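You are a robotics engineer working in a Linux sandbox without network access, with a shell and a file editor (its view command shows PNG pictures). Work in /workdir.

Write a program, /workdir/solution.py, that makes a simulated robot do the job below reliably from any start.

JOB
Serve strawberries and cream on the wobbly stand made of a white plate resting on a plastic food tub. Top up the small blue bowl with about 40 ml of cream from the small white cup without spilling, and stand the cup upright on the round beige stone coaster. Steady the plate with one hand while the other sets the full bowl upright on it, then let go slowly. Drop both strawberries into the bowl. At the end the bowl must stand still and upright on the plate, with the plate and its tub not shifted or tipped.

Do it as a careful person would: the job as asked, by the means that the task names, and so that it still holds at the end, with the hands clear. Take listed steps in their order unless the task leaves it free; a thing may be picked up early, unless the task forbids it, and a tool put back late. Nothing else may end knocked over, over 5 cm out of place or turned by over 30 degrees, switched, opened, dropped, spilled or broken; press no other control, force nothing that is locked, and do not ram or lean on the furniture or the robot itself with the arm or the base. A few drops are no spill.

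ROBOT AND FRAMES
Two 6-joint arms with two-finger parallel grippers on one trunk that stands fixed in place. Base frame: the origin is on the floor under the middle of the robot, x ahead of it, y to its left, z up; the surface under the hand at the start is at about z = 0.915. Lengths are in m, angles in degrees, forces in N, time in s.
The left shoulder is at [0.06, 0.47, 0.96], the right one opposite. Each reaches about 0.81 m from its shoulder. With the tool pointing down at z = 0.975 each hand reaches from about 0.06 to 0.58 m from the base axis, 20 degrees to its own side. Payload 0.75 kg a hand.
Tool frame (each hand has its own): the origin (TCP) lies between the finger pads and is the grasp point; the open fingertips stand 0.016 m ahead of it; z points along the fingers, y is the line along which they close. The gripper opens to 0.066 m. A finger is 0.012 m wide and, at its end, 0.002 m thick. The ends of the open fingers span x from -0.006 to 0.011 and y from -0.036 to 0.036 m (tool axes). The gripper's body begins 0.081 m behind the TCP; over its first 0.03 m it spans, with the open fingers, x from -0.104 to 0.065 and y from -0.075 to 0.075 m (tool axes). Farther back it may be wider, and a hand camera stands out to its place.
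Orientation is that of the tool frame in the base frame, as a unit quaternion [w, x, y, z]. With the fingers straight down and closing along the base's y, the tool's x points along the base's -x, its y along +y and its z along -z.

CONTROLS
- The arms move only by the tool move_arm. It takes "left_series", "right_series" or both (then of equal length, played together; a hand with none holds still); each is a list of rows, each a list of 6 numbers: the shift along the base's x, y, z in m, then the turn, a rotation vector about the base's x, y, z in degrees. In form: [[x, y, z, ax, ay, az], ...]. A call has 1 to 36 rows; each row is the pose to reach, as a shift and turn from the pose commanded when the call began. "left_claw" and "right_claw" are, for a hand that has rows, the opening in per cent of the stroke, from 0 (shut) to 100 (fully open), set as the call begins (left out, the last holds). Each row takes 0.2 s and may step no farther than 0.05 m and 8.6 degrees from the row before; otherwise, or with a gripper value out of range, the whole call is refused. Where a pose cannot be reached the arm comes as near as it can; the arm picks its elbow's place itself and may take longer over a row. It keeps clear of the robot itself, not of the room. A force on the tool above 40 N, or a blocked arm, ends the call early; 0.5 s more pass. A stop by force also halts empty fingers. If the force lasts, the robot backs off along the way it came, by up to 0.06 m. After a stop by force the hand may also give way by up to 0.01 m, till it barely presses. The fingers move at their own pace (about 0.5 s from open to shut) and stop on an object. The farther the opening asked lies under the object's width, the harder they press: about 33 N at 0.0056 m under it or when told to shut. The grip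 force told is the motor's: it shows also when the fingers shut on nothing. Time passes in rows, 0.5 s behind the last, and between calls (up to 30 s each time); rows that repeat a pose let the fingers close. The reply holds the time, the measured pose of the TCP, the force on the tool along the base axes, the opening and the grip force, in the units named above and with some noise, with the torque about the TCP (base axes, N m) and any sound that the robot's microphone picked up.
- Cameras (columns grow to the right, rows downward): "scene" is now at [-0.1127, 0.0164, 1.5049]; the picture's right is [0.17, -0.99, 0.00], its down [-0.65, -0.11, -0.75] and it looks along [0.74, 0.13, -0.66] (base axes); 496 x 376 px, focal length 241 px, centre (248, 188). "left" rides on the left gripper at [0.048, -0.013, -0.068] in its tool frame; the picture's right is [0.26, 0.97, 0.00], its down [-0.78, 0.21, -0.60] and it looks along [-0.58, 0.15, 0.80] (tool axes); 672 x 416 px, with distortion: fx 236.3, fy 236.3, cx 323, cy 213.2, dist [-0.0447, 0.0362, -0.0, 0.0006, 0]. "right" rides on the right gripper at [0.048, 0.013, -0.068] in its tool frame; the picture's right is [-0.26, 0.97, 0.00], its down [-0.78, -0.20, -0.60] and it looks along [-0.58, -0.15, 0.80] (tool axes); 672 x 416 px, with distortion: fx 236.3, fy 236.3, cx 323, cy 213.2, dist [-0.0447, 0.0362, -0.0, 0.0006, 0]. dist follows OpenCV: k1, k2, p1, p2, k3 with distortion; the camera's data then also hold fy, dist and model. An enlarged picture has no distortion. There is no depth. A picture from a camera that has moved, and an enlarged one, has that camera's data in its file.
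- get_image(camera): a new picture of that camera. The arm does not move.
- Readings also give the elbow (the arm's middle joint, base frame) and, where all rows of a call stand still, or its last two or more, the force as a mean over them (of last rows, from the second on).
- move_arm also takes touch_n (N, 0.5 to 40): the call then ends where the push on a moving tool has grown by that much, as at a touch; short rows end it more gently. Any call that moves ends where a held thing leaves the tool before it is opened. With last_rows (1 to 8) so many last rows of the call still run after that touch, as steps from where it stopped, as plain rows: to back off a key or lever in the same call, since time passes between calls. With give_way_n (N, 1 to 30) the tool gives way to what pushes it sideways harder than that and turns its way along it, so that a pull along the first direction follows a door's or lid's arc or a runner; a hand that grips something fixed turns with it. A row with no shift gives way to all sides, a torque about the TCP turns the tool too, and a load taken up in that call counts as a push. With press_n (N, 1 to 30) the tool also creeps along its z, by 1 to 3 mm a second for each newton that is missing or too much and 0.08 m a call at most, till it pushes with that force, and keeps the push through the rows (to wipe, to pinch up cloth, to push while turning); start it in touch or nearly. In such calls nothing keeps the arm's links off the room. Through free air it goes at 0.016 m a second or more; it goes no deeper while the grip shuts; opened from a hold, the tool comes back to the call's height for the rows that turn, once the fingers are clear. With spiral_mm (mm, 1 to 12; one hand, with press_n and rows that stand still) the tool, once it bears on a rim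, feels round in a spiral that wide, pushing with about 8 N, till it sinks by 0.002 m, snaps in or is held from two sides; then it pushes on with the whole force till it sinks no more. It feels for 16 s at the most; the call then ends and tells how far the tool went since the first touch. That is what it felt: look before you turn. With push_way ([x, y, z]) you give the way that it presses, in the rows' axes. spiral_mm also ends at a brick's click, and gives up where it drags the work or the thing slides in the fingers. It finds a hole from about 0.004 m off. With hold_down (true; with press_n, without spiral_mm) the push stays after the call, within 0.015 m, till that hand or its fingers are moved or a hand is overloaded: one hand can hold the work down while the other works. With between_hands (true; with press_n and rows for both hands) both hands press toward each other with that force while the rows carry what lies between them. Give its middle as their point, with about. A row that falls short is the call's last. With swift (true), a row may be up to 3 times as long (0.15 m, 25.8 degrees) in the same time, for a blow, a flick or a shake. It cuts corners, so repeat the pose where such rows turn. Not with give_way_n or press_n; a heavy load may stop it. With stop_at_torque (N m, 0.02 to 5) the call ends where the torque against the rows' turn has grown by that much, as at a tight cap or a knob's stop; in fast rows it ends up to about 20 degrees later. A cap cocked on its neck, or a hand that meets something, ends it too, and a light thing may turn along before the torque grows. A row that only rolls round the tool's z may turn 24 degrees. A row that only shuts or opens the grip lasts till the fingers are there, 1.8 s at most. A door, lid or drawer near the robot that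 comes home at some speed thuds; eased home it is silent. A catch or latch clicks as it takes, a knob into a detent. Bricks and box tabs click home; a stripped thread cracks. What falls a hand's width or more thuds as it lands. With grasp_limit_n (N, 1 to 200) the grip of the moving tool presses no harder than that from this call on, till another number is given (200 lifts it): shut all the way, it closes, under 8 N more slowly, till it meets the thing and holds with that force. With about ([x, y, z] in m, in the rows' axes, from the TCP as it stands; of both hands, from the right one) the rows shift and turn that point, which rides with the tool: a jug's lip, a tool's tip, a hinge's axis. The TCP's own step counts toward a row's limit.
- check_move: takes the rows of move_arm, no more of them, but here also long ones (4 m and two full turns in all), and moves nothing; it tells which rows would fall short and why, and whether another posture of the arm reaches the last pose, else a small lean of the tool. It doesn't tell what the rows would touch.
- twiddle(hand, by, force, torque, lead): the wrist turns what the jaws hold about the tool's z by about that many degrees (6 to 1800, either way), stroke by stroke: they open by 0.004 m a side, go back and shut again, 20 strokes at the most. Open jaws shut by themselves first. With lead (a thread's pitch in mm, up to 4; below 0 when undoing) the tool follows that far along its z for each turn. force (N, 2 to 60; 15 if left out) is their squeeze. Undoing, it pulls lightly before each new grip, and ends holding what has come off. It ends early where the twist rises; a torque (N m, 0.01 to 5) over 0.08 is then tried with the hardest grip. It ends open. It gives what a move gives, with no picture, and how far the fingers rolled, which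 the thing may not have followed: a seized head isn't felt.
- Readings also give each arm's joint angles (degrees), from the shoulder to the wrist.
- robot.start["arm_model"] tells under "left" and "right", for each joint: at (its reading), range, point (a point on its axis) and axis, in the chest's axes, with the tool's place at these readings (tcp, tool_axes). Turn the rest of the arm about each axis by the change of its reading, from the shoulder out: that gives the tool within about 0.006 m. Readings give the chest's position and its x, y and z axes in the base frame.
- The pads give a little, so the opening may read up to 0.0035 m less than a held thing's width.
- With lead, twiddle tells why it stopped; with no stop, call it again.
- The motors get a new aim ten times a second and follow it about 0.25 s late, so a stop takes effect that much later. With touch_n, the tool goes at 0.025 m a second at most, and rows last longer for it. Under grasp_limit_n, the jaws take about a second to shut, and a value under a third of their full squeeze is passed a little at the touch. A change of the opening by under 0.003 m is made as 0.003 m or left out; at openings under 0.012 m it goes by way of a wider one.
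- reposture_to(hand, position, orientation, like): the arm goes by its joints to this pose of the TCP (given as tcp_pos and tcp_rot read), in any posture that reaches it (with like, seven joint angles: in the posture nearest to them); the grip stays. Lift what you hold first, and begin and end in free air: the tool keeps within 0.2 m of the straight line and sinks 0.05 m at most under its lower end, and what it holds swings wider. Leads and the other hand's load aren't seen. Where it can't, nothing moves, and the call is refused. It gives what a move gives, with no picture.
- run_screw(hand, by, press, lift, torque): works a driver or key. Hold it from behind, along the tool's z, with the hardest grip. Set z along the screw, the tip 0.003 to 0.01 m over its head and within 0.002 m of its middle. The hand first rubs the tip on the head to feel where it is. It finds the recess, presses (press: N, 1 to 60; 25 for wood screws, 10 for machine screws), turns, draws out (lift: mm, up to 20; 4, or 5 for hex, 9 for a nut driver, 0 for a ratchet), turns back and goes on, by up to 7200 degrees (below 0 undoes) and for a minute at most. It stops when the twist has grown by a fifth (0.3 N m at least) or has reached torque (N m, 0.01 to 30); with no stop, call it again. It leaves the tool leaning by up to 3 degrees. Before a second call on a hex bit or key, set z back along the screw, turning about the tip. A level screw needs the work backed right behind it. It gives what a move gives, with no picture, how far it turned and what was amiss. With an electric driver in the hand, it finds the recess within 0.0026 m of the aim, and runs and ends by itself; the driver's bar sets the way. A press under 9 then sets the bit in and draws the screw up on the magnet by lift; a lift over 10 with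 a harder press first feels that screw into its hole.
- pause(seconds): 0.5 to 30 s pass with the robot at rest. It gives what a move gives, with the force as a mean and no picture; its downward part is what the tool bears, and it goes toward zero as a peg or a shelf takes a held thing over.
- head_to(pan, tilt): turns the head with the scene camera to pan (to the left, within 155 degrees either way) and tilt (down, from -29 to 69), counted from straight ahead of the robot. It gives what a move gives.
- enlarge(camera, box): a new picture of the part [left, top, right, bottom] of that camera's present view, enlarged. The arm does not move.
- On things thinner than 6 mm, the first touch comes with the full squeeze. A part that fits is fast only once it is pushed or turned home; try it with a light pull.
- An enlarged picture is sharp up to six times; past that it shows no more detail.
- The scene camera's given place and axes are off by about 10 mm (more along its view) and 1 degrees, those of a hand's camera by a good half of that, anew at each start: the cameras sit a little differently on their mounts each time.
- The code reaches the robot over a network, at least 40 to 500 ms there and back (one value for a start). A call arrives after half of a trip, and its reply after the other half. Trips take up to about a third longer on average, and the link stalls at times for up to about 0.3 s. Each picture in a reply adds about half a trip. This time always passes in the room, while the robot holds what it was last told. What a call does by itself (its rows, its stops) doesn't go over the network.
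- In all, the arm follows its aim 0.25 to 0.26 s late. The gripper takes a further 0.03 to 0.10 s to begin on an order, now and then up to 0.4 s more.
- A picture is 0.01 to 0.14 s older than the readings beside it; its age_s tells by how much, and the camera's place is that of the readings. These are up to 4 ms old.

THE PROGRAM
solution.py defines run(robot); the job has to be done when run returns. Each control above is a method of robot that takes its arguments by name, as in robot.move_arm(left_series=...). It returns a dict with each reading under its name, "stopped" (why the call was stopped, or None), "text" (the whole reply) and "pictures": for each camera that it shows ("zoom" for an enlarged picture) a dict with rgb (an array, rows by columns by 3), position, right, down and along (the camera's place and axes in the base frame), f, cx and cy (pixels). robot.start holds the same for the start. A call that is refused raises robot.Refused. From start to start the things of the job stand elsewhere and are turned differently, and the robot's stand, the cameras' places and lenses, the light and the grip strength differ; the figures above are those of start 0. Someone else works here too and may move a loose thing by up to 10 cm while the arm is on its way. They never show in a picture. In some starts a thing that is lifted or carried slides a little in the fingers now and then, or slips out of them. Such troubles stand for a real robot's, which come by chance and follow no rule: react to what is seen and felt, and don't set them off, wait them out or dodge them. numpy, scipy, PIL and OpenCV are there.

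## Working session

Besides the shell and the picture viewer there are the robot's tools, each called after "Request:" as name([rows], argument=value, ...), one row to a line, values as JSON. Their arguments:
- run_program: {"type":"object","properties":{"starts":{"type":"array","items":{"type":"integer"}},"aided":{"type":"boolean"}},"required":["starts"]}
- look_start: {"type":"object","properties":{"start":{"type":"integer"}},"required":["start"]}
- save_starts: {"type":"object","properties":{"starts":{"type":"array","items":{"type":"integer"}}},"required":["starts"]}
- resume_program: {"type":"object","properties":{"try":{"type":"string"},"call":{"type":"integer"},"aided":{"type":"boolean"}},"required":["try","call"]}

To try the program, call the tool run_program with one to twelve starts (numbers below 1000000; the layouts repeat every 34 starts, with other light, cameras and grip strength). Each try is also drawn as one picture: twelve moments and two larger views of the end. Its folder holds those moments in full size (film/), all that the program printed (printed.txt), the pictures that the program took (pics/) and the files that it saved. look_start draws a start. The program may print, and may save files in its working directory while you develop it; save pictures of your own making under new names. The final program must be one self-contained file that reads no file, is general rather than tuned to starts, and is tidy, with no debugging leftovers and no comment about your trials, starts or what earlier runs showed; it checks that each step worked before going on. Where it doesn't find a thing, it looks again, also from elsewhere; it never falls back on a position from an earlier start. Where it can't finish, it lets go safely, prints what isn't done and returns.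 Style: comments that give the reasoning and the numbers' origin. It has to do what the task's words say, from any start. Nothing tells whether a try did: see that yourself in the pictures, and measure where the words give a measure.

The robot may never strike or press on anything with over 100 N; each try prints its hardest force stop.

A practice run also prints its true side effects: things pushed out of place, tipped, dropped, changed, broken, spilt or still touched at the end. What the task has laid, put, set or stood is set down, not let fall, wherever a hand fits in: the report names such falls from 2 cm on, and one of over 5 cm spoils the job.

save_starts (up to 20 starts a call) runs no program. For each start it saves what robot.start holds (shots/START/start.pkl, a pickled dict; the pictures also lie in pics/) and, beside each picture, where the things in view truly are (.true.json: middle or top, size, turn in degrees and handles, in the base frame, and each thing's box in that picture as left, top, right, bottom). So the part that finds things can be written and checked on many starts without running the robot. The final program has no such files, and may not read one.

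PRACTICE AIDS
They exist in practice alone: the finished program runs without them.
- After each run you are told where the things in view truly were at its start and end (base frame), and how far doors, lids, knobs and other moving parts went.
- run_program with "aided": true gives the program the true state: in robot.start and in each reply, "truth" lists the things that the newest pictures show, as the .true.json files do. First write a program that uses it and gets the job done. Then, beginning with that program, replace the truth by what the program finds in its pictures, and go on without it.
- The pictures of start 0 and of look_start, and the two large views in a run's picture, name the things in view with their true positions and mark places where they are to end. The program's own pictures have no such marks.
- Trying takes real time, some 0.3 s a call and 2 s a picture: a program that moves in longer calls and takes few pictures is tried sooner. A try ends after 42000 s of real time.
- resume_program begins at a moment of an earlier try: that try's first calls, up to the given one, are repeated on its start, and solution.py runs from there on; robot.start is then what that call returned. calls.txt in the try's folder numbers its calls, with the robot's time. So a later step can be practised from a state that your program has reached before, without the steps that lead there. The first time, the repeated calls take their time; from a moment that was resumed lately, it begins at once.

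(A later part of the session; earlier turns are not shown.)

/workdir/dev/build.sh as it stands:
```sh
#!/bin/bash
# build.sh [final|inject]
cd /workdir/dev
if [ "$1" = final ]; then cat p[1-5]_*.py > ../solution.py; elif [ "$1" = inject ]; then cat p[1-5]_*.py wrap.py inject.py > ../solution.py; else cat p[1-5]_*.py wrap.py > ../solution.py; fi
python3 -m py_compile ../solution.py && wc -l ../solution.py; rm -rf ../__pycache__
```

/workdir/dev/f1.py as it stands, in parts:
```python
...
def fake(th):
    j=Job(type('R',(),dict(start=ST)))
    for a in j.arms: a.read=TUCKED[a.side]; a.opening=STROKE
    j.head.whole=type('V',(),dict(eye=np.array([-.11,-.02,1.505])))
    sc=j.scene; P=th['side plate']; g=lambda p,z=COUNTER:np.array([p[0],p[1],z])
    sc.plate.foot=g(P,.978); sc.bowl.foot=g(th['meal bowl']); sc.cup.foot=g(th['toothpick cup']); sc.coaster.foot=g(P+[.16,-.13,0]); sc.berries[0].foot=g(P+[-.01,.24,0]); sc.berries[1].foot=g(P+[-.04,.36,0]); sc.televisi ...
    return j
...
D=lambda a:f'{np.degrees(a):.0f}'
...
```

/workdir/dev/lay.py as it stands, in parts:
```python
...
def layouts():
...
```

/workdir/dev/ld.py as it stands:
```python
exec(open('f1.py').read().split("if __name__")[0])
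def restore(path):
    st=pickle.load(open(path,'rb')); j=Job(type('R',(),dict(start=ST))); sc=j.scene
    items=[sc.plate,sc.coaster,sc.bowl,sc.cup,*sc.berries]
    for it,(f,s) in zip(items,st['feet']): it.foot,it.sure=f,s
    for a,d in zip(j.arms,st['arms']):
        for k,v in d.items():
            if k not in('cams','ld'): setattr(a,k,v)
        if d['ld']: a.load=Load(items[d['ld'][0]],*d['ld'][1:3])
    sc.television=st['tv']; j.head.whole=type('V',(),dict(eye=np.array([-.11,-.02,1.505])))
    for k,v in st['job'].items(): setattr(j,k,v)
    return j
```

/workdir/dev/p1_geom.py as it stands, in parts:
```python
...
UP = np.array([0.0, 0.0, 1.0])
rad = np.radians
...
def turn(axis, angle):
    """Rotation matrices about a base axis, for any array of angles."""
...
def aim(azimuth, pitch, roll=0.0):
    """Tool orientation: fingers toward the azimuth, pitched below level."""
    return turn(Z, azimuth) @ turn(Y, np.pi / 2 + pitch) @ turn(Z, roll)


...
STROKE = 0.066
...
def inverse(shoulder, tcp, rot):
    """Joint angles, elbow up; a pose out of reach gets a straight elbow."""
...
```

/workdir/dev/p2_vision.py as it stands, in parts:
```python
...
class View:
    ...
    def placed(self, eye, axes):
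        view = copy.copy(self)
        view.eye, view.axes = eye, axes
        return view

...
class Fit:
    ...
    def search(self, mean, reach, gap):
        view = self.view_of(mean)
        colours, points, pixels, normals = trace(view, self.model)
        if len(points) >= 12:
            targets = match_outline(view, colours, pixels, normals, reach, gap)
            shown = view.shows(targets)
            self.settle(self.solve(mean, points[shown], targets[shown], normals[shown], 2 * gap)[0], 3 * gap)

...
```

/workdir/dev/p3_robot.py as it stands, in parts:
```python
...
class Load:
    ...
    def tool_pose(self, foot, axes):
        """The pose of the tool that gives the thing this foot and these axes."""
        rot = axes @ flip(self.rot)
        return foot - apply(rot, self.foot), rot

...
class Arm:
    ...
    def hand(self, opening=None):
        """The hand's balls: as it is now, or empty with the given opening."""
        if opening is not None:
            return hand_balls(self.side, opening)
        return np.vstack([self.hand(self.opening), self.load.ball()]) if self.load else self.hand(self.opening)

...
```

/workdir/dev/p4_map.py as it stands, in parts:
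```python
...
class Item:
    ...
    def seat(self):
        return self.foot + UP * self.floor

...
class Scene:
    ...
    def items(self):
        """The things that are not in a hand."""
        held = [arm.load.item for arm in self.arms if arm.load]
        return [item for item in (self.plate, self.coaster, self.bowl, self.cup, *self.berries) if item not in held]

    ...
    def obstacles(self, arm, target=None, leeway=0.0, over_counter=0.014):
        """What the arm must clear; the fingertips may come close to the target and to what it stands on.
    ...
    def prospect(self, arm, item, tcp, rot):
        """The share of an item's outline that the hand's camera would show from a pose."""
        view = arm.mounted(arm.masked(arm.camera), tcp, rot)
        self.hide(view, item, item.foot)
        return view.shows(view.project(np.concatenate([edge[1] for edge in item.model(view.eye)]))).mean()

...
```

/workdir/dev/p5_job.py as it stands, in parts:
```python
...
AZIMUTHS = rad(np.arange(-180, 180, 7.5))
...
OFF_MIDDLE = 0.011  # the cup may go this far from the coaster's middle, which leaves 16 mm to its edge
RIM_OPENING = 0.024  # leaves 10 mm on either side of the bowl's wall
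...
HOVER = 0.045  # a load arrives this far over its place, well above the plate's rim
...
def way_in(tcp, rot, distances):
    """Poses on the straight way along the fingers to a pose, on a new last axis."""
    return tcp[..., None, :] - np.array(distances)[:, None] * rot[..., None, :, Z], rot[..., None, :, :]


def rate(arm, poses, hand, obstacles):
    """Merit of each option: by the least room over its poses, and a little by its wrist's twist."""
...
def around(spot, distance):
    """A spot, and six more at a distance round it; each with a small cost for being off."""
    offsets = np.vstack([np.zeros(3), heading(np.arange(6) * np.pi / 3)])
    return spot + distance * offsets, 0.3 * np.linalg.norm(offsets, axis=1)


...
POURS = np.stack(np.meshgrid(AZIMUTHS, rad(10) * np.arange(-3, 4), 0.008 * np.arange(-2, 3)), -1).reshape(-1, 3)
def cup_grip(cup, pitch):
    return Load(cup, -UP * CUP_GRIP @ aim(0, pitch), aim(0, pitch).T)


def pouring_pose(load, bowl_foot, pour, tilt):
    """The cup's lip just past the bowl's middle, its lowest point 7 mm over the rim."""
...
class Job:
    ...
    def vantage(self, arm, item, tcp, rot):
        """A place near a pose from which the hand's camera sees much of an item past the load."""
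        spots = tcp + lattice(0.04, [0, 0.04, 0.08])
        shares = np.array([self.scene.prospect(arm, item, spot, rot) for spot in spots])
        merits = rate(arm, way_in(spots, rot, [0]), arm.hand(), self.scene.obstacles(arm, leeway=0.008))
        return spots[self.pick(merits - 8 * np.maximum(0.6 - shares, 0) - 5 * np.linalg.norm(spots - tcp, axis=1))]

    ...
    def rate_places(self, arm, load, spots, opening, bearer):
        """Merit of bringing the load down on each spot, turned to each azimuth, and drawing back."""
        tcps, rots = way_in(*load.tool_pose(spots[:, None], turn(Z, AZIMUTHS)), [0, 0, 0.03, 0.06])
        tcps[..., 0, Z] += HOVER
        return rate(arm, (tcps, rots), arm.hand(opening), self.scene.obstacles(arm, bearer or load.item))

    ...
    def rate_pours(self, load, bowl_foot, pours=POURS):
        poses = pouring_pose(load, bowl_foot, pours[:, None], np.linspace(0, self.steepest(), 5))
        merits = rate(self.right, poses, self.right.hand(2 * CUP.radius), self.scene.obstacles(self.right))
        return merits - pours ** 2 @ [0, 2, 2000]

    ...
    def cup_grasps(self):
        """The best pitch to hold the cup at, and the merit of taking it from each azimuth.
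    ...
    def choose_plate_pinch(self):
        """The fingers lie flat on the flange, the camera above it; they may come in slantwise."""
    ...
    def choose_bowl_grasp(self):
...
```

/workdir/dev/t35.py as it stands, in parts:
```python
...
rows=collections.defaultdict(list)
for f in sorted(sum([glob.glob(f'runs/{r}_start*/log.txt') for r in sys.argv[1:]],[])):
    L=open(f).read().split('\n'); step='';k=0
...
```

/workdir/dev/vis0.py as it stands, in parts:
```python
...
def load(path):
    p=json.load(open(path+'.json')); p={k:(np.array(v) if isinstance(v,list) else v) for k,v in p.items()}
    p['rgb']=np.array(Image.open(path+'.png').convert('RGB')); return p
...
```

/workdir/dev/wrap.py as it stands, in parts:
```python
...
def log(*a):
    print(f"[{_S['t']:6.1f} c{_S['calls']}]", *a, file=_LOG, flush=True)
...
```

```bash
cd /workdir/dev && cat > t36.py <<'EOF'
exec(open('ld.py').read())
def show(j,R,item,tcp,rot):
    sc=j.scene; p=sc.prospect(R,item,tcp,rot); t=time.time(); v=j.vantage(R,item,tcp,rot)
    m=rate(R,way_in(v[None],rot,[0]),R.hand(),sc.obstacles(R,leeway=.008))[0]
    return f'{item.name[:4]} {p:.2f}{"*" if p*2*np.pi*item.shape.radius<.08 else " "}->{sc.prospect(R,item,v,rot):.2f} {((v-tcp)*100).round().astype(int).tolist()} m{m:.1f} | '
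for s,th in layouts().items():
    j=fake(th); R,L=j.right,j.left; R.camera=R.stated; sc=j.scene; j.to_keep=13e-6; j.first_level=j.level=.027
    p,m=j.cup_grasps(); ld=cup_grip(sc.cup,p); R.load=ld; R.opening=.055; sc.cup.foot=None; o=f'{s:2d} p{D(p)} '
    pm=j.rate_pours(ld,sc.bowl.foot); tcp,rot=pouring_pose(ld,sc.bowl.foot,POURS[pm.argmax()],np.asarray(0.)); o+=show(j,R,sc.bowl,tcp+UP*.025,rot)
    spots,costs=around(sc.coaster.seat,OFF_MIDDLE); mm=j.rate_places(R,ld,spots,STROKE,sc.coaster)-costs[:,None]; k,a=np.unravel_index(mm.argmax(),mm.shape)
    o+=show(j,R,sc.coaster,*ld.tool_pose(spots[k]+UP*HOVER,turn(Z,AZIMUTHS[a])))
    R.load=None; sc.cup.foot=spots[k]; j.level=.036; tcp,rot=j.choose_plate_pinch(); L.read=inverse(L.shoulder,tcp,rot); L.opening=.004
    az,ld=j.choose_bowl_grasp(); R.load=ld; R.opening=.003; sc.bowl.foot=None; a=AZIMUTHS[j.rate_places(R,ld,sc.plate.seat[None],RIM_OPENING,sc.plate).argmax()]
    t=time.time(); o+=show(j,R,sc.plate,*ld.tool_pose(sc.plate.seat+UP*HOVER,turn(Z,a)))
    print(o,f'{time.time()-t:.1f}s')
EOF
python3 t36.py
```

```text
 0 p39 bowl 0.33 ->0.63 [-4, 4, 0] m-0.1 | coas 0.35 ->0.70 [-12, 0, 8] m-0.0 | plat 0.31 ->0.65 [4, -12, 4] m-0.0 |  0.1s
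 2 p42 bowl 0.34 ->0.60 [-4, 8, 4] m-0.1 | coas 0.36 ->0.61 [-8, 8, 8] m-0.0 | plat 0.31 ->0.61 [0, -12, 4] m-0.0 |  0.1s
 3 p42 bowl 0.34 ->0.65 [-8, -4, 0] m-0.1 | coas 0.34 ->0.59 [-8, 4, 8] m-0.1 | plat 0.31 ->0.65 [4, -12, 4] m-0.0 |  0.1s
 4 p42 bowl 0.32 ->0.70 [-4, 8, 0] m-0.0 | coas 0.34 ->0.61 [-8, 0, 4] m-0.0 | plat 0.31 ->0.61 [0, -12, 4] m-0.0 |  0.1s
 5 p42 bowl 0.34 ->0.65 [-8, 4, 4] m-0.0 | coas 0.37 ->0.55 [-4, 4, 4] m-0.0 | plat 0.31 ->0.61 [0, -12, 4] m-0.0 |  0.1s
 6 p55 bowl 0.46 ->0.60 [4, 4, 4] m-0.1 | coas 0.37 ->0.57 [-4, 0, 0] m-0.0 | plat 0.23 ->0.64 [-12, 4, 8] m-0.0 |  0.1s
 7 p46 bowl 0.35 ->0.67 [-4, 8, 0] m-0.0 | coas 0.34 ->0.60 [-4, 4, 4] m-0.0 | plat 0.31 ->0.61 [0, -12, 4] m-0.0 |  0.1s
 8 p46 bowl 0.36 ->0.60 [0, 8, 4] m-0.1 | coas 0.34 ->0.60 [-8, 4, 8] m-0.0 | plat 0.29 ->0.62 [0, -12, 8] m-0.0 |  0.1s
 9 p42 bowl 0.34 ->0.65 [-8, 4, 0] m-0.0 | coas 0.34 ->0.61 [-8, 0, 4] m-0.0 | plat 0.31 ->0.61 [0, -12, 4] m-0.0 |  0.1s
10 p42 bowl 0.34 ->0.69 [-4, 8, 0] m-0.1 | coas 0.34 ->0.61 [-8, 0, 4] m-0.0 | plat 0.23 ->0.64 [-12, 4, 4] m-0.0 |  0.1s
11 p46 bowl 0.36 ->0.63 [-4, -8, 0] m-0.1 | coas 0.34 ->0.60 [-4, 4, 4] m-0.0 | plat 0.23 ->0.60 [-12, 4, 8] m-0.0 |  0.1s
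12 p42 bowl 0.32 ->0.65 [-8, 4, 4] m-0.1 | coas 0.34 ->0.61 [-8, 0, 4] m-0.0 | plat 0.31 ->0.65 [4, -12, 4] m-0.0 |  0.1s
13 p46 bowl 0.35 ->0.67 [-4, 8, 0] m-0.0 | coas 0.34 ->0.60 [-4, 4, 4] m-0.0 | plat 0.31 ->0.61 [0, -12, 4] m-0.0 |  0.1s
14 p42 bowl 0.32 ->0.72 [0, 8, 0] m-0.1 | coas 0.34 ->0.61 [-8, 0, 4] m-0.0 | plat 0.29 ->0.69 [8, -12, 0] m-0.0 |  0.1s
15 p42 bowl 0.34 ->0.75 [-8, 4, 0] m-0.0 | coas 0.34 ->0.61 [-8, 0, 4] m-0.0 | plat 0.31 ->0.65 [4, -12, 4] m-0.0 |  0.1s
16 p50 bowl 0.39 ->0.64 [-8, 0, 0] m-0.1 | coas 0.34 ->0.61 [-4, 0, 0] m-0.0 | plat 0.23 ->0.64 [-12, 4, 4] m-0.0 |  0.1s
17 p50 bowl 0.43 ->0.63 [-4, 4, 0] m-0.1 | coas 0.34 ->0.62 [-4, 0, 0] m-0.0 | plat 0.31 ->0.61 [0, -12, 4] m-0.0 |  0.1s
18 p46 bowl 0.35 ->0.60 [0, 8, 4] m-0.1 | coas 0.34 ->0.60 [-4, 4, 4] m-0.0 | plat 0.29 ->0.62 [0, -12, 8] m-0.0 |  0.1s
19 p39 bowl 0.30 ->0.68 [-8, 4, 0] m-0.1 | coas 0.35 ->0.70 [-12, 0, 8] m-0.0 | plat 0.31 ->0.65 [4, -12, 4] m-0.0 |  0.1s
22 p46 bowl 0.36 ->0.63 [-4, -8, 0] m-0.1 | coas 0.34 ->0.60 [-4, 4, 4] m-0.0 | plat 0.23 ->0.60 [-12, 4, 8] m-0.0 |  0.1s
23 p46 bowl 0.37 ->0.60 [0, 8, 4] m-0.1 | coas 0.34 ->0.60 [-4, 4, 4] m-0.0 | plat 0.28 ->0.59 [4, -12, 4] m-0.0 |  0.1s
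25 p39 bowl 0.30 ->0.70 [-8, 0, 0] m-0.0 | coas 0.38 ->0.61 [-12, 0, 8] m-0.0 | plat 0.23 ->0.64 [-12, 4, 4] m-0.0 |  0.1s
26 p42 bowl 0.32 ->0.83 [-4, 8, 0] m-0.1 | coas 0.34 ->0.61 [-8, 0, 4] m-0.0 | plat 0.31 ->0.61 [0, -12, 4] m-0.0 |  0.1s
28 p46 bowl 0.36 ->0.67 [-8, 4, 0] m-0.0 | coas 0.34 ->0.60 [-4, 4, 4] m-0.0 | plat 0.31 ->0.61 [0, -12, 4] m-0.0 |  0.1s
29 p42 bowl 0.34 ->0.65 [-8, -4, 0] m-0.1 | coas 0.37 ->0.55 [-4, 4, 4] m-0.0 | plat 0.31 ->0.65 [4, -12, 4] m-0.0 |  0.1s
30 p33 bowl 0.29 ->0.65 [-4, 8, 0] m-0.1 | coas 0.39 ->0.61 [-8, 0, 4] m-0.1 | plat 0.31 ->0.65 [4, -12, 4] m-0.0 |  0.1s
31 p46 bowl 0.35 ->0.62 [-4, -8, 0] m-0.0 | coas 0.34 ->0.60 [-4, 4, 4] m-0.0 | plat 0.31 ->0.65 [4, -12, 4] m-0.0 |  0.1s
32 p39 bowl 0.30 ->0.62 [-8, -4, 0] m-0.1 | coas 0.35 ->0.70 [-12, 0, 8] m-0.0 | plat 0.31 ->0.65 [4, -12, 4] m-0.0 |  0.1s
33 p39 bowl 0.30 ->0.60 [-4, 8, 4] m-0.1 | coas 0.42 ->0.72 [-12, 0, 8] m-0.0 | plat 0.31 ->0.61 [0, -12, 4] m-0.0 |  0.1s
34 p39 bowl 0.33 ->0.63 [-4, 4, 0] m-0.1 | coas 0.35 ->0.70 [-12, 0, 8] m-0.0 | plat 0.31 ->0.65 [4, -12, 4] m-0.0 |  0.1s
35 p39 bowl 0.30 ->0.64 [-8, 0, 0] m-0.0 | coas 0.35 ->0.70 [-12, 0, 8] m-0.0 | plat 0.23 ->0.64 [-12, 4, 4] m-0.0 |  0.1s
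```

```bash
cd /workdir/dev && cat > t37.py <<'EOF'
exec(open('ld.py').read())
import glob,re
for d in sorted(glob.glob('../runs/023_start*')):
    f=sorted(glob.glob(d+'/state_c*_stand_cup.pkl'),key=lambda s:int(re.search(r'_c(\d+)',s)[1]))[0]
    j=restore(f); R=j.right; st=pickle.load(open(f,'rb')); R.camera=R.stated.placed(*st['arms'][1]['cams'][1]); sc=j.scene; sc.cup.foot=None
    L=open(d+'/log.txt').read(); L=L[L.index('== stand_cup'):]; m=re.search(r'travel r to \[([^\]]*)\] \[([^\]]*)\]',L); e=re.search(r'sight_coast.*exp (\S+)',L)
    if not e or not R.load: continue
    tcp=np.array(m[1].split(),float)/1000; az,p=rad(np.array(m[2].split(),float))
    print(d[8:],f'pitch {D(p)} predicted {sc.prospect(R,sc.coaster,tcp,aim(az,p)):.2f} actual {e[1]} cam',(R.camera.eye-R.stated.eye)*1000, R.camera.focal.__round__(0), R.camera.centre, 'load',R.load.foot*1000)
EOF
python3 t37.py; python3 - <<'EOF'
import json,glob
fs=sorted(glob.glob('/workdir/runs/023_start25/pics/*.json'))
for f in fs:
    d=json.load(open(f))
    if 'f' in d and d['f']<300: print(f[-22:],{k:d[k] for k in d if k in('f','cx','cy','fy','dist')})
EOF
```

```text
023_start0 pitch 41 predicted 0.43 actual 0.45 cam [ 3.5  1.  -0.1] 236.0 [322.5 212.7] load [24.9  0.9 21.6]
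023_start10 pitch 38 predicted 0.54 actual 0.52 cam [ 4.6  4.9 -8.6] 236.0 [322.5 212.7] load [26.4  0.6 21.1]
023_start12 pitch 40 predicted 0.36 actual 0.37 cam [ 0.8 -4.9 13.7] 236.0 [322.5 212.7] load [25.7 -0.5 21.3]
023_start14 pitch 39 predicted 0.29 actual 0.34 cam [-3.5 -4.7  3.3] 236.0 [322.5 212.7] load [25.1 -0.2 21. ]
023_start16 pitch 51 predicted 0.42 actual 0.42 cam [  6.   -1.8 -13.4] 236.0 [322.5 212.7] load [21.3  0.5 24.6]
023_start17 pitch 49 predicted 0.27 actual 0.27 cam [-2.9 -7.8  8.6] 236.0 [322.5 212.7] load [23.1  0.2 26. ]
023_start25 pitch 39 predicted 0.17 actual 0.12 cam [-8.7 -5.7  9.5] 236.0 [322.5 212.7] load [25.3 -0.4 20.6]
023_start3 pitch 42 predicted 0.38 actual 0.45 cam [-0.4  2.8  4.7] 236.0 [322.5 212.7] load [24.1 -0.5 22.6]
023_start7 pitch 47 predicted 0.33 actual 0.33 cam [ 0.6 -2.8 -3.8] 236.0 [322.5 212.7] load [24.3 -0.4 21.7]
023_start8 pitch 45 predicted 0.35 actual 0.36 cam [ 1.6 -5.9  1.9] 236.0 [322.5 212.7] load [24.1  0.1 23.9]
023_start9 pitch 41 predicted 0.27 actual 0.28 cam [-3.5 -2.6 -1. ] 236.0 [322.5 212.7] load [25.6 -0.5 20.3]
t25/pics/000_left.json {'f': 236.3, 'cx': 323.0, 'cy': 213.2, 'fy': 236.3, 'dist': [-0.0447, 0.0362, -0.0, 0.0006, 0]}
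25/pics/000_right.json {'f': 236.3, 'cx': 323.0, 'cy': 213.2, 'fy': 236.3, 'dist': [-0.0447, 0.0362, -0.0, 0.0006, 0]}
25/pics/000_scene.json {'f': 231.5, 'cx': 248.0, 'cy': 188.0}
25/pics/010_scene.json {'f': 231.5, 'cx': 248.0, 'cy': 188.0}
t25/pics/011_zoom.json {'f': 231.5, 'cx': 248.0, 'cy': 188.0}
t25/pics/013_zoom.json {'f': 231.5, 'cx': 248.0, 'cy': 188.0}
t25/pics/015_zoom.json {'f': 231.5, 'cx': 248.0, 'cy': 188.0}
t25/pics/017_zoom.json {'f': 231.5, 'cx': 248.0, 'cy': 188.0}
t25/pics/019_zoom.json {'f': 231.5, 'cx': 248.0, 'cy': 188.0}
t25/pics/022_zoom.json {'f': 231.5, 'cx': 248.0, 'cy': 188.0}
t25/pics/024_zoom.json {'f': 231.5, 'cx': 248.0, 'cy': 188.0}
t25/pics/042_zoom.json {'f': 231.5, 'cx': 248.0, 'cy': 188.0}
t25/pics/058_zoom.json {'f': 234.6, 'cx': 328.3, 'cy': 214.1}
t25/pics/067_zoom.json {'f': 234.6, 'cx': 328.3, 'cy': 214.1}
t25/pics/068_zoom.json {'f': 283.1, 'cx': 363.9, 'cy': 258.5}
t25/pics/072_zoom.json {'f': 234.6, 'cx': 328.3, 'cy': 214.1}
t25/pics/078_zoom.json {'f': 234.6, 'cx': 328.3, 'cy': 214.1}
t25/pics/088_zoom.json {'f': 234.6, 'cx': 328.3, 'cy': 214.1}
t25/pics/089_zoom.json {'f': 234.5, 'cx': 328.2, 'cy': 214.0}
t25/pics/092_zoom.json {'f': 233.4, 'cx': 327.2, 'cy': 212.9}
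t25/pics/105_zoom.json {'f': 233.4, 'cx': 327.2, 'cy': 212.9}
t25/pics/106_zoom.json {'f': 233.4, 'cx': 327.2, 'cy': 212.9}
t25/pics/108_zoom.json {'f': 233.4, 'cx': 327.2, 'cy': 212.9}
t25/pics/119_zoom.json {'f': 233.4, 'cx': 327.2, 'cy': 212.9}
t25/pics/121_zoom.json {'f': 233.4, 'cx': 327.2, 'cy': 212.9}
t25/pics/123_zoom.json {'f': 233.4, 'cx': 327.2, 'cy': 212.9}
t25/pics/134_zoom.json {'f': 233.4, 'cx': 327.2, 'cy': 212.9}
t25/pics/135_zoom.json {'f': 233.4, 'cx': 327.2, 'cy': 212.9}
t25/pics/138_zoom.json {'f': 233.4, 'cx': 327.2, 'cy': 212.9}
t25/pics/139_zoom.json {'f': 278.6, 'cx': 351.3, 'cy': 254.4}
t25/pics/153_zoom.json {'f': 233.4, 'cx': 327.2, 'cy': 212.9}
t25/pics/165_zoom.json {'f': 233.4, 'cx': 327.2, 'cy': 212.9}
t25/pics/166_zoom.json {'f': 233.4, 'cx': 327.2, 'cy': 212.9}
t25/pics/168_zoom.json {'f': 233.4, 'cx': 327.2, 'cy': 212.9}
t25/pics/179_zoom.json {'f': 233.4, 'cx': 327.2, 'cy': 212.9}
t25/pics/180_zoom.json {'f': 233.4, 'cx': 327.2, 'cy': 212.9}
t25/pics/186_zoom.json {'f': 233.9, 'cx': 327.7, 'cy': 213.5}
t25/pics/188_zoom.json {'f': 233.9, 'cx': 327.7, 'cy': 213.5}
t25/pics/204_zoom.json {'f': 233.9, 'cx': 327.7, 'cy': 213.5}
t25/pics/214_zoom.json {'f': 233.9, 'cx': 327.7, 'cy': 213.5}
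t25/pics/216_zoom.json {'f': 233.9, 'cx': 327.7, 'cy': 213.5}
t25/pics/230_zoom.json {'f': 233.9, 'cx': 327.7, 'cy': 213.5}
t25/pics/240_zoom.json {'f': 233.9, 'cx': 327.7, 'cy': 213.5}
t25/pics/242_zoom.json {'f': 251.6, 'cx': 338.5, 'cy': 229.7}
t25/pics/257_zoom.json {'f': 251.6, 'cx': 338.5, 'cy': 229.7}
t25/pics/268_zoom.json {'f': 251.6, 'cx': 338.5, 'cy': 229.7}
t25/pics/273_zoom.json {'f': 251.1, 'cx': 338.5, 'cy': 229.3}
t25/pics/287_zoom.json {'f': 251.2, 'cx': 338.4, 'cy': 229.3}
t25/pics/289_zoom.json {'f': 251.2, 'cx': 338.1, 'cy': 229.3}
t25/pics/292_zoom.json {'f': 251.4, 'cx': 338.5, 'cy': 229.5}
t25/pics/305_zoom.json {'f': 251.4, 'cx': 338.5, 'cy': 229.5}
t25/pics/307_zoom.json {'f': 251.4, 'cx': 338.5, 'cy': 229.5}
t25/pics/310_zoom.json {'f': 251.4, 'cx': 338.5, 'cy': 229.5}
```

```bash
cd /workdir && dev/build.sh && python3 - <<'EOF'
import re
s=open('/workdir/dev/wrap.py').read()
print('vantage' in s, re.search(r"startswith\(\((.*?)\)\)",s)[1])
EOF
```

```text
2153 ../solution.py
False '_', 'choose', 'rate', 'give_up', 'berry_grasps', 'look_into', 'cup_grasps', 'needs', 'glance', 'drops', 'free', 'clear', 'is_', 'missing', 'steepest', 'pick', 'travel', 'withdraw', 'find', 'attempt'
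```

Request:
run_program(starts=[25,39,41,49,50,51,52,53,56,57,59,64], aided=true)

```text
start 25: the program ran to its end; ended at 532 s after 298 calls; force stops 0; side effects: none; picture: runs/024_start25/film.png
truly, at the start (base frame, m): toothpick cup middle [0.597, -0.433, 0.94], turned -36.0 degrees; meal bowl middle [0.297, -0.18, 0.945], turned 88.0 degrees; sandstone coaster middle [0.57, -0.22, 0.918], turned 90.0 degrees; side plate middle [0.41, -0.09, 0.988], turned 90.0 degrees; hulled strawberry middle [0.37, 0.27, 0.933], turned 90.0 degrees; hulled strawberry middle [0.4, 0.15, 0.933], turned 90.0 degrees; television middle [0.408, -0.687, 1.093], turned 90.0 degrees; television plug middle [0.305, -0.773, 0.994], turned -180.0 degrees; bread roll middle [0.448, 0.48, 0.962]; television cord middle [0.335, -0.642, 0.933]; coupon book middle [0.455, 0.515, 0.937], turned 74.0 degrees; crossword book middle [0.45, 0.485, 0.921], turned 78.0 degrees
truly, at the end (base frame, m): toothpick cup middle [0.577, -0.228, 0.947], turned 40.0 degrees; meal bowl middle [0.407, -0.084, 1.013], turned 89.0 degrees; sandstone coaster middle [0.57, -0.22, 0.918], turned 90.0 degrees; side plate middle [0.41, -0.089, 0.988], turned 90.0 degrees; hulled strawberry middle [0.422, -0.096, 1.016], turned 34.0 degrees; hulled strawberry middle [0.396, -0.073, 1.016], turned 18.0 degrees; television middle [0.408, -0.687, 1.093], turned 90.0 degrees; television cord middle [0.335, -0.642, 0.933]; television plug middle [0.305, -0.773, 0.994], turned -180.0 degrees; bread roll middle [0.448, 0.48, 0.962]; coupon book middle [0.455, 0.515, 0.937], turned 74.0 degrees; crossword book middle [0.45, 0.485, 0.921], turned 78.0 degrees
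truly, parts that move: television power button slides from 0 (shut) to 2 (open) mm: -0 at the start, -0 to -0 on the way, -0 at the end; island linen top drawer slides from 0 (shut) to 400 (open) mm: 0 at the start, 0 to 0 on the way, 0 at the end; remote power button slides from 0 (shut) to 2 (open) mm: -0 at the start, -0 to -0 on the way, -0 at the end; island pan drawer slides from 0 (shut) to 400 (open) mm: 0 at the start, 0 to 0 on the way, 0 at the end
Poured 39 ml of cream.
Trouble: the bowl has slid in the fingers.
The strawberries and cream are served.

start 39: the simulator could not run this start; take another

start 41: the program ran to its end; ended at 454 s after 219 calls; force stops 0; side effects: none; picture: runs/024_start41/film.png
truly, at the start (base frame, m): toothpick cup middle [0.651, -0.343, 0.94], turned -21.0 degrees; meal bowl middle [0.442, -0.31, 0.945], turned 129.0 degrees; sandstone coaster middle [0.67, -0.22, 0.918], turned 90.0 degrees; side plate middle [0.51, -0.09, 0.988], turned 90.0 degrees; hulled strawberry middle [0.47, 0.27, 0.933], turned 90.0 degrees; hulled strawberry middle [0.5, 0.15, 0.933], turned 90.0 degrees; television plug middle [0.405, -0.774, 0.994], turned -180.0 degrees; television middle [0.51, -0.685, 1.093], turned 90.0 degrees; bread roll middle [0.548, 0.48, 0.962]; television cord middle [0.436, -0.642, 0.933]; coupon book middle [0.555, 0.515, 0.937], turned 74.0 degrees; crossword book middle [0.55, 0.485, 0.921], turned 78.0 degrees
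truly, at the end (base frame, m): toothpick cup middle [0.671, -0.219, 0.947], turned 43.0 degrees; meal bowl middle [0.509, -0.085, 1.013], turned 149.0 degrees; sandstone coaster middle [0.67, -0.22, 0.918], turned 90.0 degrees; side plate middle [0.509, -0.088, 0.988], turned 90.0 degrees; hulled strawberry middle [0.501, -0.069, 1.017], turned 45.0 degrees; hulled strawberry middle [0.515, -0.1, 1.017], turned 65.0 degrees; television cord middle [0.436, -0.642, 0.933]; television middle [0.51, -0.685, 1.093], turned 90.0 degrees; bread roll middle [0.548, 0.48, 0.962]; coupon book middle [0.555, 0.515, 0.937], turned 74.0 degrees; crossword book middle [0.55, 0.485, 0.921], turned 78.0 degrees
truly, parts that move: television power button slides from 0 (shut) to 2 (open) mm: -0 at the start, -0 to -0 on the way, -0 at the end; island linen top drawer slides from 0 (shut) to 400 (open) mm: 0 at the start, 0 to 0 on the way, 0 at the end; island pan drawer slides from 0 (shut) to 400 (open) mm: 0 at the start, 0 to 0 on the way, 0 at the end
Poured 42 ml of cream.
The strawberries and cream are served.

start 49: the program ran to its end; ended at 441 s after 216 calls; force stops 0; side effects: none; picture: runs/024_start49/film.png
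truly, at the start (base frame, m): toothpick cup middle [0.605, -0.229, 0.94], turned -11.0 degrees; meal bowl middle [0.311, -0.202, 0.945], turned 52.0 degrees; sandstone coaster middle [0.57, -0.12, 0.918], turned 90.0 degrees; side plate middle [0.41, 0.01, 0.988], turned 90.0 degrees; hulled strawberry middle [0.37, 0.37, 0.933], turned 90.0 degrees; hulled strawberry middle [0.4, 0.25, 0.933], turned 90.0 degrees; television plug middle [0.305, -0.674, 0.994], turned -180.0 degrees; television middle [0.41, -0.585, 1.093], turned 90.0 degrees; bread roll middle [0.448, 0.58, 0.962]; television cord middle [0.336, -0.542, 0.933]; crossword book middle [0.45, 0.585, 0.921], turned 78.0 degrees; coupon book middle [0.455, 0.615, 0.937], turned 74.0 degrees; soda maker middle [0.472, -0.99, 1.12], turned 90.0 degrees
truly, at the end (base frame, m): toothpick cup middle [0.571, -0.119, 0.947], turned 46.0 degrees; meal bowl middle [0.414, 0.014, 1.013], turned 68.0 degrees; sandstone coaster middle [0.57, -0.12, 0.918], turned 90.0 degrees; side plate middle [0.411, 0.012, 0.988], turned 90.0 degrees; hulled strawberry middle [0.401, 0.028, 1.016], turned 61.0 degrees; hulled strawberry middle [0.433, 0.021, 1.016], turned 12.0 degrees; television middle [0.41, -0.585, 1.093], turned 90.0 degrees; television plug middle [0.305, -0.674, 0.994], turned -180.0 degrees; television cord middle [0.336, -0.542, 0.933]; bread roll middle [0.448, 0.58, 0.962]; crossword book middle [0.45, 0.585, 0.921], turned 78.0 degrees; coupon book middle [0.455, 0.615, 0.937], turned 74.0 degrees
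truly, parts that move: television power button slides from 0 (shut) to 2 (open) mm: -0 at the start, -0 to -0 on the way, -0 at the end; island linen top drawer slides from 0 (shut) to 400 (open) mm: 0 at the start, 0 to 0 on the way, 0 at the end; island pan drawer slides from 0 (shut) to 400 (open) mm: 0 at the start, 0 to 0 on the way, 0 at the end
Poured 38 ml of cream.
The strawberries and cream are served.

start 50: the program ran to its end; ended at 482 s after 225 calls; force stops 0; side effects: none; picture: runs/024_start50/film.png
truly, at the start (base frame, m): toothpick cup middle [0.581, -0.221, 0.94], turned 24.0 degrees; meal bowl middle [0.302, -0.12, 0.945], turned 88.0 degrees; sandstone coaster middle [0.57, -0.12, 0.918], turned 90.0 degrees; side plate middle [0.41, 0.01, 0.988], turned 90.0 degrees; hulled strawberry middle [0.37, 0.37, 0.933], turned 90.0 degrees; hulled strawberry middle [0.4, 0.25, 0.933], turned 90.0 degrees; television power button middle [0.41, -0.294, 1.005], slid to -0.0 (shut 0.0, open 0.002); bread roll middle [0.448, 0.58, 0.962]; lid middle [0.41, 0.01, 0.973], turned 90.0 degrees; crossword book middle [0.45, 0.585, 0.921], turned 78.0 degrees; coupon book middle [0.455, 0.615, 0.937], turned 74.0 degrees; food tub middle [0.41, 0.01, 0.945], turned 90.0 degrees
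truly, at the end (base frame, m): toothpick cup middle [0.572, -0.12, 0.947], turned 70.0 degrees; meal bowl middle [0.413, 0.014, 1.013], turned 98.0 degrees; sandstone coaster middle [0.57, -0.12, 0.918], turned 90.0 degrees; side plate middle [0.41, 0.011, 0.988], turned 90.0 degrees; hulled strawberry middle [0.401, 0.028, 1.017], turned 44.0 degrees; hulled strawberry middle [0.427, 0.001, 1.012], turned 24.0 degrees; television middle [0.41, -0.585, 1.093], turned 90.0 degrees; television plug middle [0.305, -0.674, 0.994], turned -180.0 degrees; television cord middle [0.336, -0.542, 0.933]; bread roll middle [0.448, 0.58, 0.962]; crossword book middle [0.45, 0.585, 0.921], turned 78.0 degrees; coupon book middle [0.455, 0.615, 0.937], turned 74.0 degrees
truly, parts that move: television power button slides from 0 (shut) to 2 (open) mm: -0 at the start, -0 to -0 on the way, -0 at the end; island linen top drawer slides from 0 (shut) to 400 (open) mm: 0 at the start, 0 to 0 on the way, 0 at the end; island pan drawer slides from 0 (shut) to 400 (open) mm: 0 at the start, 0 to 0 on the way, 0 at the end
Poured 39 ml of cream.
The strawberries and cream are served.

start 51: the program ran to its end; ended at 410 s after 226 calls; force stops 0; side effects: none; picture: runs/024_start51/film.png
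truly, at the start (base frame, m): toothpick cup middle [0.628, -0.326, 0.94], turned 0.0 degrees; meal bowl middle [0.514, -0.252, 0.945], turned 36.0 degrees; sandstone coaster middle [0.67, -0.22, 0.918], turned 90.0 degrees; side plate middle [0.51, -0.09, 0.988], turned 90.0 degrees; hulled strawberry middle [0.47, 0.27, 0.933], turned 90.0 degrees; hulled strawberry middle [0.5, 0.15, 0.933], turned 90.0 degrees; lid middle [0.51, -0.09, 0.973], turned 90.0 degrees; bread roll middle [0.548, 0.48, 0.962]; television power button middle [0.51, -0.394, 1.005], slid to -0.0 (shut 0.0, open 0.002); food tub middle [0.51, -0.09, 0.945], turned 90.0 degrees; coupon book middle [0.555, 0.515, 0.937], turned 74.0 degrees; crossword book middle [0.55, 0.485, 0.921], turned 78.0 degrees
truly, at the end (base frame, m): toothpick cup middle [0.672, -0.219, 0.947], turned 76.0 degrees; meal bowl middle [0.513, -0.086, 1.013], turned 57.0 degrees; sandstone coaster middle [0.67, -0.22, 0.918], turned 90.0 degrees; side plate middle [0.51, -0.089, 0.988], turned 90.0 degrees; hulled strawberry middle [0.496, -0.091, 1.017], turned 61.0 degrees; hulled strawberry middle [0.531, -0.096, 1.011], turned 43.0 degrees; television cord middle [0.436, -0.642, 0.933]; television middle [0.51, -0.685, 1.093], turned 90.0 degrees; bread roll middle [0.548, 0.48, 0.962]; coupon book middle [0.555, 0.515, 0.937], turned 74.0 degrees; crossword book middle [0.55, 0.485, 0.921], turned 78.0 degrees
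truly, parts that move: television power button slides from 0 (shut) to 2 (open) mm: -0 at the start, -0 to -0 on the way, -0 at the end; island linen top drawer slides from 0 (shut) to 400 (open) mm: 0 at the start, 0 to 0 on the way, 0 at the end; island pan drawer slides from 0 (shut) to 400 (open) mm: 0 at the start, 0 to 0 on the way, 0 at the end
Poured 40 ml of cream.
The strawberries and cream are served.

start 52: the program ran to its end; ended at 486 s after 415 calls; force stops 0; side effects: toothpick cup tipped; spilled 45 ml or g; toothpick cup was dropped, not set down; something was spilt; picture: runs/024_start52/film.png
truly, at the start (base frame, m): toothpick cup middle [0.575, -0.379, 0.94], turned -4.0 degrees; meal bowl middle [0.402, -0.295, 0.945], turned 7.0 degrees; sandstone coaster middle [0.57, -0.22, 0.918], turned 90.0 degrees; side plate middle [0.41, -0.09, 0.988], turned 90.0 degrees; hulled strawberry middle [0.37, 0.27, 0.933], turned 90.0 degrees; hulled strawberry middle [0.4, 0.15, 0.933], turned 90.0 degrees; television power button middle [0.41, -0.394, 1.005], slid to -0.0 (shut 0.0, open 0.002); bread roll middle [0.448, 0.48, 0.962]; coupon book middle [0.455, 0.515, 0.937], turned 74.0 degrees; crossword book middle [0.45, 0.485, 0.921], turned 78.0 degrees; food tub middle [0.41, -0.09, 0.945], turned 90.0 degrees; television middle [0.41, -0.685, 1.093], turned 90.0 degrees; television cord middle [0.336, -0.641, 0.933]
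truly, at the end (base frame, m): 
truly, parts that move: television power button slides from 0 (shut) to 2 (open) mm: -0 at the start, -0 to -0 on the way, -0 at the end; island linen top drawer slides from 0 (shut) to 400 (open) mm: 0 at the start, 0 to 0 on the way, 0 at the end
Trouble: the right arm stopped: stopped in row 10 (right hand): the held thing left the tool; the commanded pose is now the measured one.
Trouble: the right arm stopped: stopped in row 16 (right hand): the held thing left the tool; the commanded pose is now the measured one.
Trouble: the cup is nowhere to be seen.
Trouble: the cup is nowhere to be seen.
Trouble: the cup is nowhere to be seen.
Trouble: the cup is nowhere to be seen.
Not done: topping up the bowl, standing the cup on the coaster, setting the bowl on the plate, dropping the first strawberry in, dropping the second strawberry in, checking the result.

start 53: the program ran to its end; ended at 416 s after 231 calls; force stops 0; side effects: none; picture: runs/024_start53/film.png
truly, at the start (base frame, m): toothpick cup middle [0.593, -0.263, 0.94], turned -36.0 degrees; meal bowl middle [0.369, -0.134, 0.945], turned 76.0 degrees; sandstone coaster middle [0.57, -0.12, 0.918], turned 90.0 degrees; side plate middle [0.41, 0.01, 0.988], turned 90.0 degrees; hulled strawberry middle [0.37, 0.37, 0.933], turned 90.0 degrees; hulled strawberry middle [0.4, 0.25, 0.933], turned 90.0 degrees; television middle [0.41, -0.585, 1.093], turned 90.0 degrees; television plug middle [0.305, -0.674, 0.994], turned -180.0 degrees; bread roll middle [0.448, 0.58, 0.962]; television cord middle [0.336, -0.542, 0.933]; crossword book middle [0.45, 0.585, 0.921], turned 78.0 degrees; coupon book middle [0.455, 0.615, 0.937], turned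 74.0 degrees; soda maker middle [0.472, -0.99, 1.12], turned 90.0 degrees
truly, at the end (base frame, m): toothpick cup middle [0.572, -0.12, 0.947], turned 32.0 degrees; meal bowl middle [0.41, 0.016, 1.013], turned 99.0 degrees; sandstone coaster middle [0.57, -0.12, 0.918], turned 90.0 degrees; side plate middle [0.41, 0.011, 0.988], turned 90.0 degrees; hulled strawberry middle [0.396, 0.031, 1.017], turned -13.0 degrees; hulled strawberry middle [0.405, -0.003, 1.012], turned 47.0 degrees; television middle [0.41, -0.585, 1.093], turned 90.0 degrees; television plug middle [0.305, -0.674, 0.994], turned -180.0 degrees; television cord middle [0.336, -0.542, 0.933]; bread roll middle [0.448, 0.58, 0.962]; crossword book middle [0.45, 0.585, 0.921], turned 78.0 degrees; coupon book middle [0.455, 0.615, 0.937], turned 74.0 degrees
truly, parts that move: television power button slides from 0 (shut) to 2 (open) mm: -0 at the start, -0 to -0 on the way, -0 at the end; island linen top drawer slides from 0 (shut) to 400 (open) mm: 0 at the start, 0 to 0 on the way, 0 at the end; island pan drawer slides from 0 (shut) to 400 (open) mm: 0 at the start, 0 to 0 on the way, 0 at the end
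Poured 41 ml of cream.
The strawberries and cream are served.

start 56: the program ran to its end; ended at 465 s after 224 calls; force stops 0; side effects: none; picture: runs/024_start56/film.png
truly, at the start (base frame, m): toothpick cup middle [0.613, -0.336, 0.94], turned -48.0 degrees; meal bowl middle [0.442, -0.247, 0.945], turned 166.0 degrees; sandstone coaster middle [0.67, -0.22, 0.918], turned 90.0 degrees; side plate middle [0.51, -0.09, 0.988], turned 90.0 degrees; hulled strawberry middle [0.47, 0.27, 0.933], turned 90.0 degrees; hulled strawberry middle [0.5, 0.15, 0.933], turned 90.0 degrees; television plug middle [0.405, -0.774, 0.994], turned -180.0 degrees; television middle [0.51, -0.685, 1.093], turned 90.0 degrees; bread roll middle [0.548, 0.48, 0.962]; television cord middle [0.436, -0.642, 0.933]; coupon book middle [0.555, 0.515, 0.937], turned 74.0 degrees; crossword book middle [0.55, 0.485, 0.921], turned 78.0 degrees
truly, at the end (base frame, m): toothpick cup middle [0.672, -0.219, 0.947], turned 30.0 degrees; meal bowl middle [0.509, -0.09, 1.013], turned 180.0 degrees; sandstone coaster middle [0.67, -0.22, 0.918], turned 90.0 degrees; side plate middle [0.51, -0.09, 0.988], turned 90.0 degrees; hulled strawberry middle [0.501, -0.071, 1.016], turned 92.0 degrees; hulled strawberry middle [0.524, -0.096, 1.016], turned 25.0 degrees; television cord middle [0.436, -0.642, 0.933]; television middle [0.51, -0.685, 1.093], turned 90.0 degrees; television plug middle [0.405, -0.774, 0.994], turned -180.0 degrees; bread roll middle [0.548, 0.48, 0.962]; coupon book middle [0.555, 0.515, 0.937], turned 74.0 degrees; crossword book middle [0.55, 0.485, 0.921], turned 78.0 degrees
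truly, parts that move: television power button slides from 0 (shut) to 2 (open) mm: -0 at the start, -0 to -0 on the way, -0 at the end; island linen top drawer slides from 0 (shut) to 400 (open) mm: 0 at the start, 0 to 0 on the way, 0 at the end; island pan drawer slides from 0 (shut) to 400 (open) mm: 0 at the start, 0 to 0 on the way, 0 at the end
Poured 39 ml of cream.
The strawberries and cream are served.

start 57: the program ran to its end; ended at 393 s after 222 calls; force stops 0; side effects: none; picture: runs/024_start57/film.png
truly, at the start (base frame, m): toothpick cup middle [0.568, -0.386, 0.94], turned -23.0 degrees; meal bowl middle [0.432, -0.315, 0.945], turned 43.0 degrees; sandstone coaster middle [0.57, -0.22, 0.918], turned 90.0 degrees; side plate middle [0.41, -0.09, 0.988], turned 90.0 degrees; hulled strawberry middle [0.37, 0.27, 0.933], turned 90.0 degrees; hulled strawberry middle [0.4, 0.15, 0.933], turned 90.0 degrees; television power button middle [0.41, -0.394, 1.005], slid to -0.0 (shut 0.0, open 0.002); bread roll middle [0.448, 0.48, 0.962]; coupon book middle [0.455, 0.515, 0.937], turned 74.0 degrees; crossword book middle [0.45, 0.485, 0.921], turned 78.0 degrees; food tub middle [0.41, -0.09, 0.945], turned 90.0 degrees; television middle [0.41, -0.685, 1.093], turned 90.0 degrees; television cord middle [0.336, -0.641, 0.933]
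truly, at the end (base frame, m): toothpick cup middle [0.573, -0.219, 0.947], turned 51.0 degrees; meal bowl middle [0.414, -0.086, 1.013], turned 89.0 degrees; sandstone coaster middle [0.57, -0.22, 0.918], turned 90.0 degrees; side plate middle [0.411, -0.088, 0.988], turned 90.0 degrees; hulled strawberry middle [0.426, -0.097, 1.017], turned 86.0 degrees; hulled strawberry middle [0.4, -0.079, 1.017], turned 84.0 degrees; television middle [0.41, -0.685, 1.093], turned 90.0 degrees; television cord middle [0.336, -0.641, 0.933]; television power button middle [0.41, -0.394, 1.005], slid to -0.0 (shut 0.0, open 0.002); television plug middle [0.305, -0.773, 0.994], turned -180.0 degrees; bread roll middle [0.448, 0.48, 0.962]; coupon book middle [0.455, 0.515, 0.937], turned 74.0 degrees; crossword book middle [0.45, 0.485, 0.921], turned 78.0 degrees
truly, parts that move: television power button slides from 0 (shut) to 2 (open) mm: -0 at the start, -0 to -0 on the way, -0 at the end; island linen top drawer slides from 0 (shut) to 400 (open) mm: 0 at the start, 0 to 0 on the way, 0 at the end; island pan drawer slides from 0 (shut) to 400 (open) mm: 0 at the start, 0 to 0 on the way, 0 at the end
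Poured 41 ml of cream.
The strawberries and cream are served.

start 59: the program ran to its end; ended at 282 s after 179 calls; force stops 0; side effects: meal cup is still touched; saucer is still touched; picture: runs/024_start59/film.png
truly, at the start (base frame, m): toothpick cup middle [0.597, -0.433, 0.94], turned -36.0 degrees; meal bowl middle [0.297, -0.18, 0.945], turned 88.0 degrees; sandstone coaster middle [0.57, -0.22, 0.918], turned 90.0 degrees; side plate middle [0.41, -0.09, 0.988], turned 90.0 degrees; hulled strawberry middle [0.37, 0.27, 0.933], turned 90.0 degrees; hulled strawberry middle [0.4, 0.15, 0.933], turned 90.0 degrees; television middle [0.412, -0.685, 1.093], turned 90.0 degrees; television plug middle [0.305, -0.774, 0.994], turned -180.0 degrees; bread roll middle [0.448, 0.48, 0.962]; television cord middle [0.337, -0.642, 0.933]; coupon book middle [0.455, 0.515, 0.937], turned 74.0 degrees; crossword book middle [0.45, 0.485, 0.921], turned 78.0 degrees
truly, at the end (base frame, m): toothpick cup middle [0.577, -0.229, 0.947], turned 36.0 degrees; meal bowl middle [0.283, -0.194, 1.018], turned 86.0 degrees; sandstone coaster middle [0.57, -0.22, 0.918], turned 90.0 degrees; side plate middle [0.411, -0.09, 0.988], turned 90.0 degrees; hulled strawberry middle [0.37, 0.27, 0.933], turned 90.0 degrees; hulled strawberry middle [0.4, 0.15, 0.933], turned 90.0 degrees; lid middle [0.411, -0.09, 0.973], turned 90.0 degrees; food tub middle [0.411, -0.09, 0.945], turned 90.0 degrees; wrapped straw middle [0.57, 0.09, 0.918], turned 82.0 degrees; island pan drawer middle [0.488, 0.202, 0.734], slid to 0.0 (shut 0.0, open 0.4); television cord middle [0.337, -0.642, 0.933]
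truly, parts that move: television power button slides from 0 (shut) to 2 (open) mm: -0 at the start, -0 to -0 on the way, -0 at the end; island linen top drawer slides from 0 (shut) to 400 (open) mm: 0 at the start, 0 to 0 on the way, 0 at the end; remote power button slides from 0 (shut) to 2 (open) mm: -0 at the start, -0 to -0 on the way, -0 at the end; island pan drawer slides from 0 (shut) to 400 (open) mm: 0 at the start, 0 to 0 on the way, 0 at the end
Poured 40 ml of cream.
Trouble: the bowl finds no support.
^^^^^^^^^^^^^^^
  File "solution.py", line 2084, in new
    r = old(self, *a, **k)
  File "solution.py", line 1595, in set_down
    arm.check_load()
    ~~~~~~~~~~~~~~^^
  File "solution.py", line 2084, in new
    r = old(self, *a, **k)
  File "solution.py", line 1066, in check_load
    self.track_load()
    ~~~~~~~~~~~~~~~^^
  File "solution.py", line 1047, in track_load
    fit = max(fit, *(self.fit_load(view, slide, swivel) for slide in np.arange(0, load.depth + TIP / 2, 0.01)
                     for swivel in rad([-30, -15, 0, 15, 30])), key=worth)
TypeError: 'Fit' object is not iterable

start 64: the program ran to its end; ended at 363 s after 213 calls; force stops 0; side effects: none; picture: runs/024_start64/film.png
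truly, at the start (base frame, m): toothpick cup middle [0.559, -0.332, 0.94], turned 3.0 degrees; meal bowl middle [0.426, -0.222, 0.945], turned 166.0 degrees; sandstone coaster middle [0.57, -0.12, 0.918], turned 90.0 degrees; side plate middle [0.41, 0.01, 0.988], turned 90.0 degrees; hulled strawberry middle [0.37, 0.37, 0.933], turned 90.0 degrees; hulled strawberry middle [0.4, 0.25, 0.933], turned 90.0 degrees; television plug middle [0.305, -0.674, 0.994], turned -180.0 degrees; television middle [0.41, -0.585, 1.093], turned 90.0 degrees; bread roll middle [0.448, 0.58, 0.962]; crossword book middle [0.45, 0.585, 0.921], turned 78.0 degrees; television cord middle [0.336, -0.542, 0.933]; coupon book middle [0.455, 0.615, 0.937], turned 74.0 degrees; soda maker middle [0.472, -0.99, 1.12], turned 90.0 degrees
truly, at the end (base frame, m): toothpick cup middle [0.576, -0.131, 0.947], turned 86.0 degrees; meal bowl middle [0.411, 0.013, 1.013], turned -119.0 degrees; sandstone coaster middle [0.57, -0.12, 0.918], turned 90.0 degrees; side plate middle [0.41, 0.011, 0.988], turned 90.0 degrees; hulled strawberry middle [0.401, 0.031, 1.017], turned -4.0 degrees; hulled strawberry middle [0.402, -0.003, 1.017], turned 106.0 degrees; television middle [0.41, -0.585, 1.093], turned 90.0 degrees; television plug middle [0.305, -0.674, 0.994], turned -180.0 degrees; television cord middle [0.336, -0.542, 0.933]; bread roll middle [0.448, 0.58, 0.962]; crossword book middle [0.45, 0.585, 0.921], turned 78.0 degrees; coupon book middle [0.455, 0.615, 0.937], turned 74.0 degrees
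truly, parts that move: television power button slides from 0 (shut) to 2 (open) mm: -0 at the start, -0 to -0 on the way, -0 at the end; island linen top drawer slides from 0 (shut) to 400 (open) mm: 0 at the start, 0 to 0 on the way, 0 at the end; island pan drawer slides from 0 (shut) to 400 (open) mm: 0 at the start, 0 to 0 on the way, 0 at the end
Poured 40 ml of cream.
The strawberries and cream are served.
```

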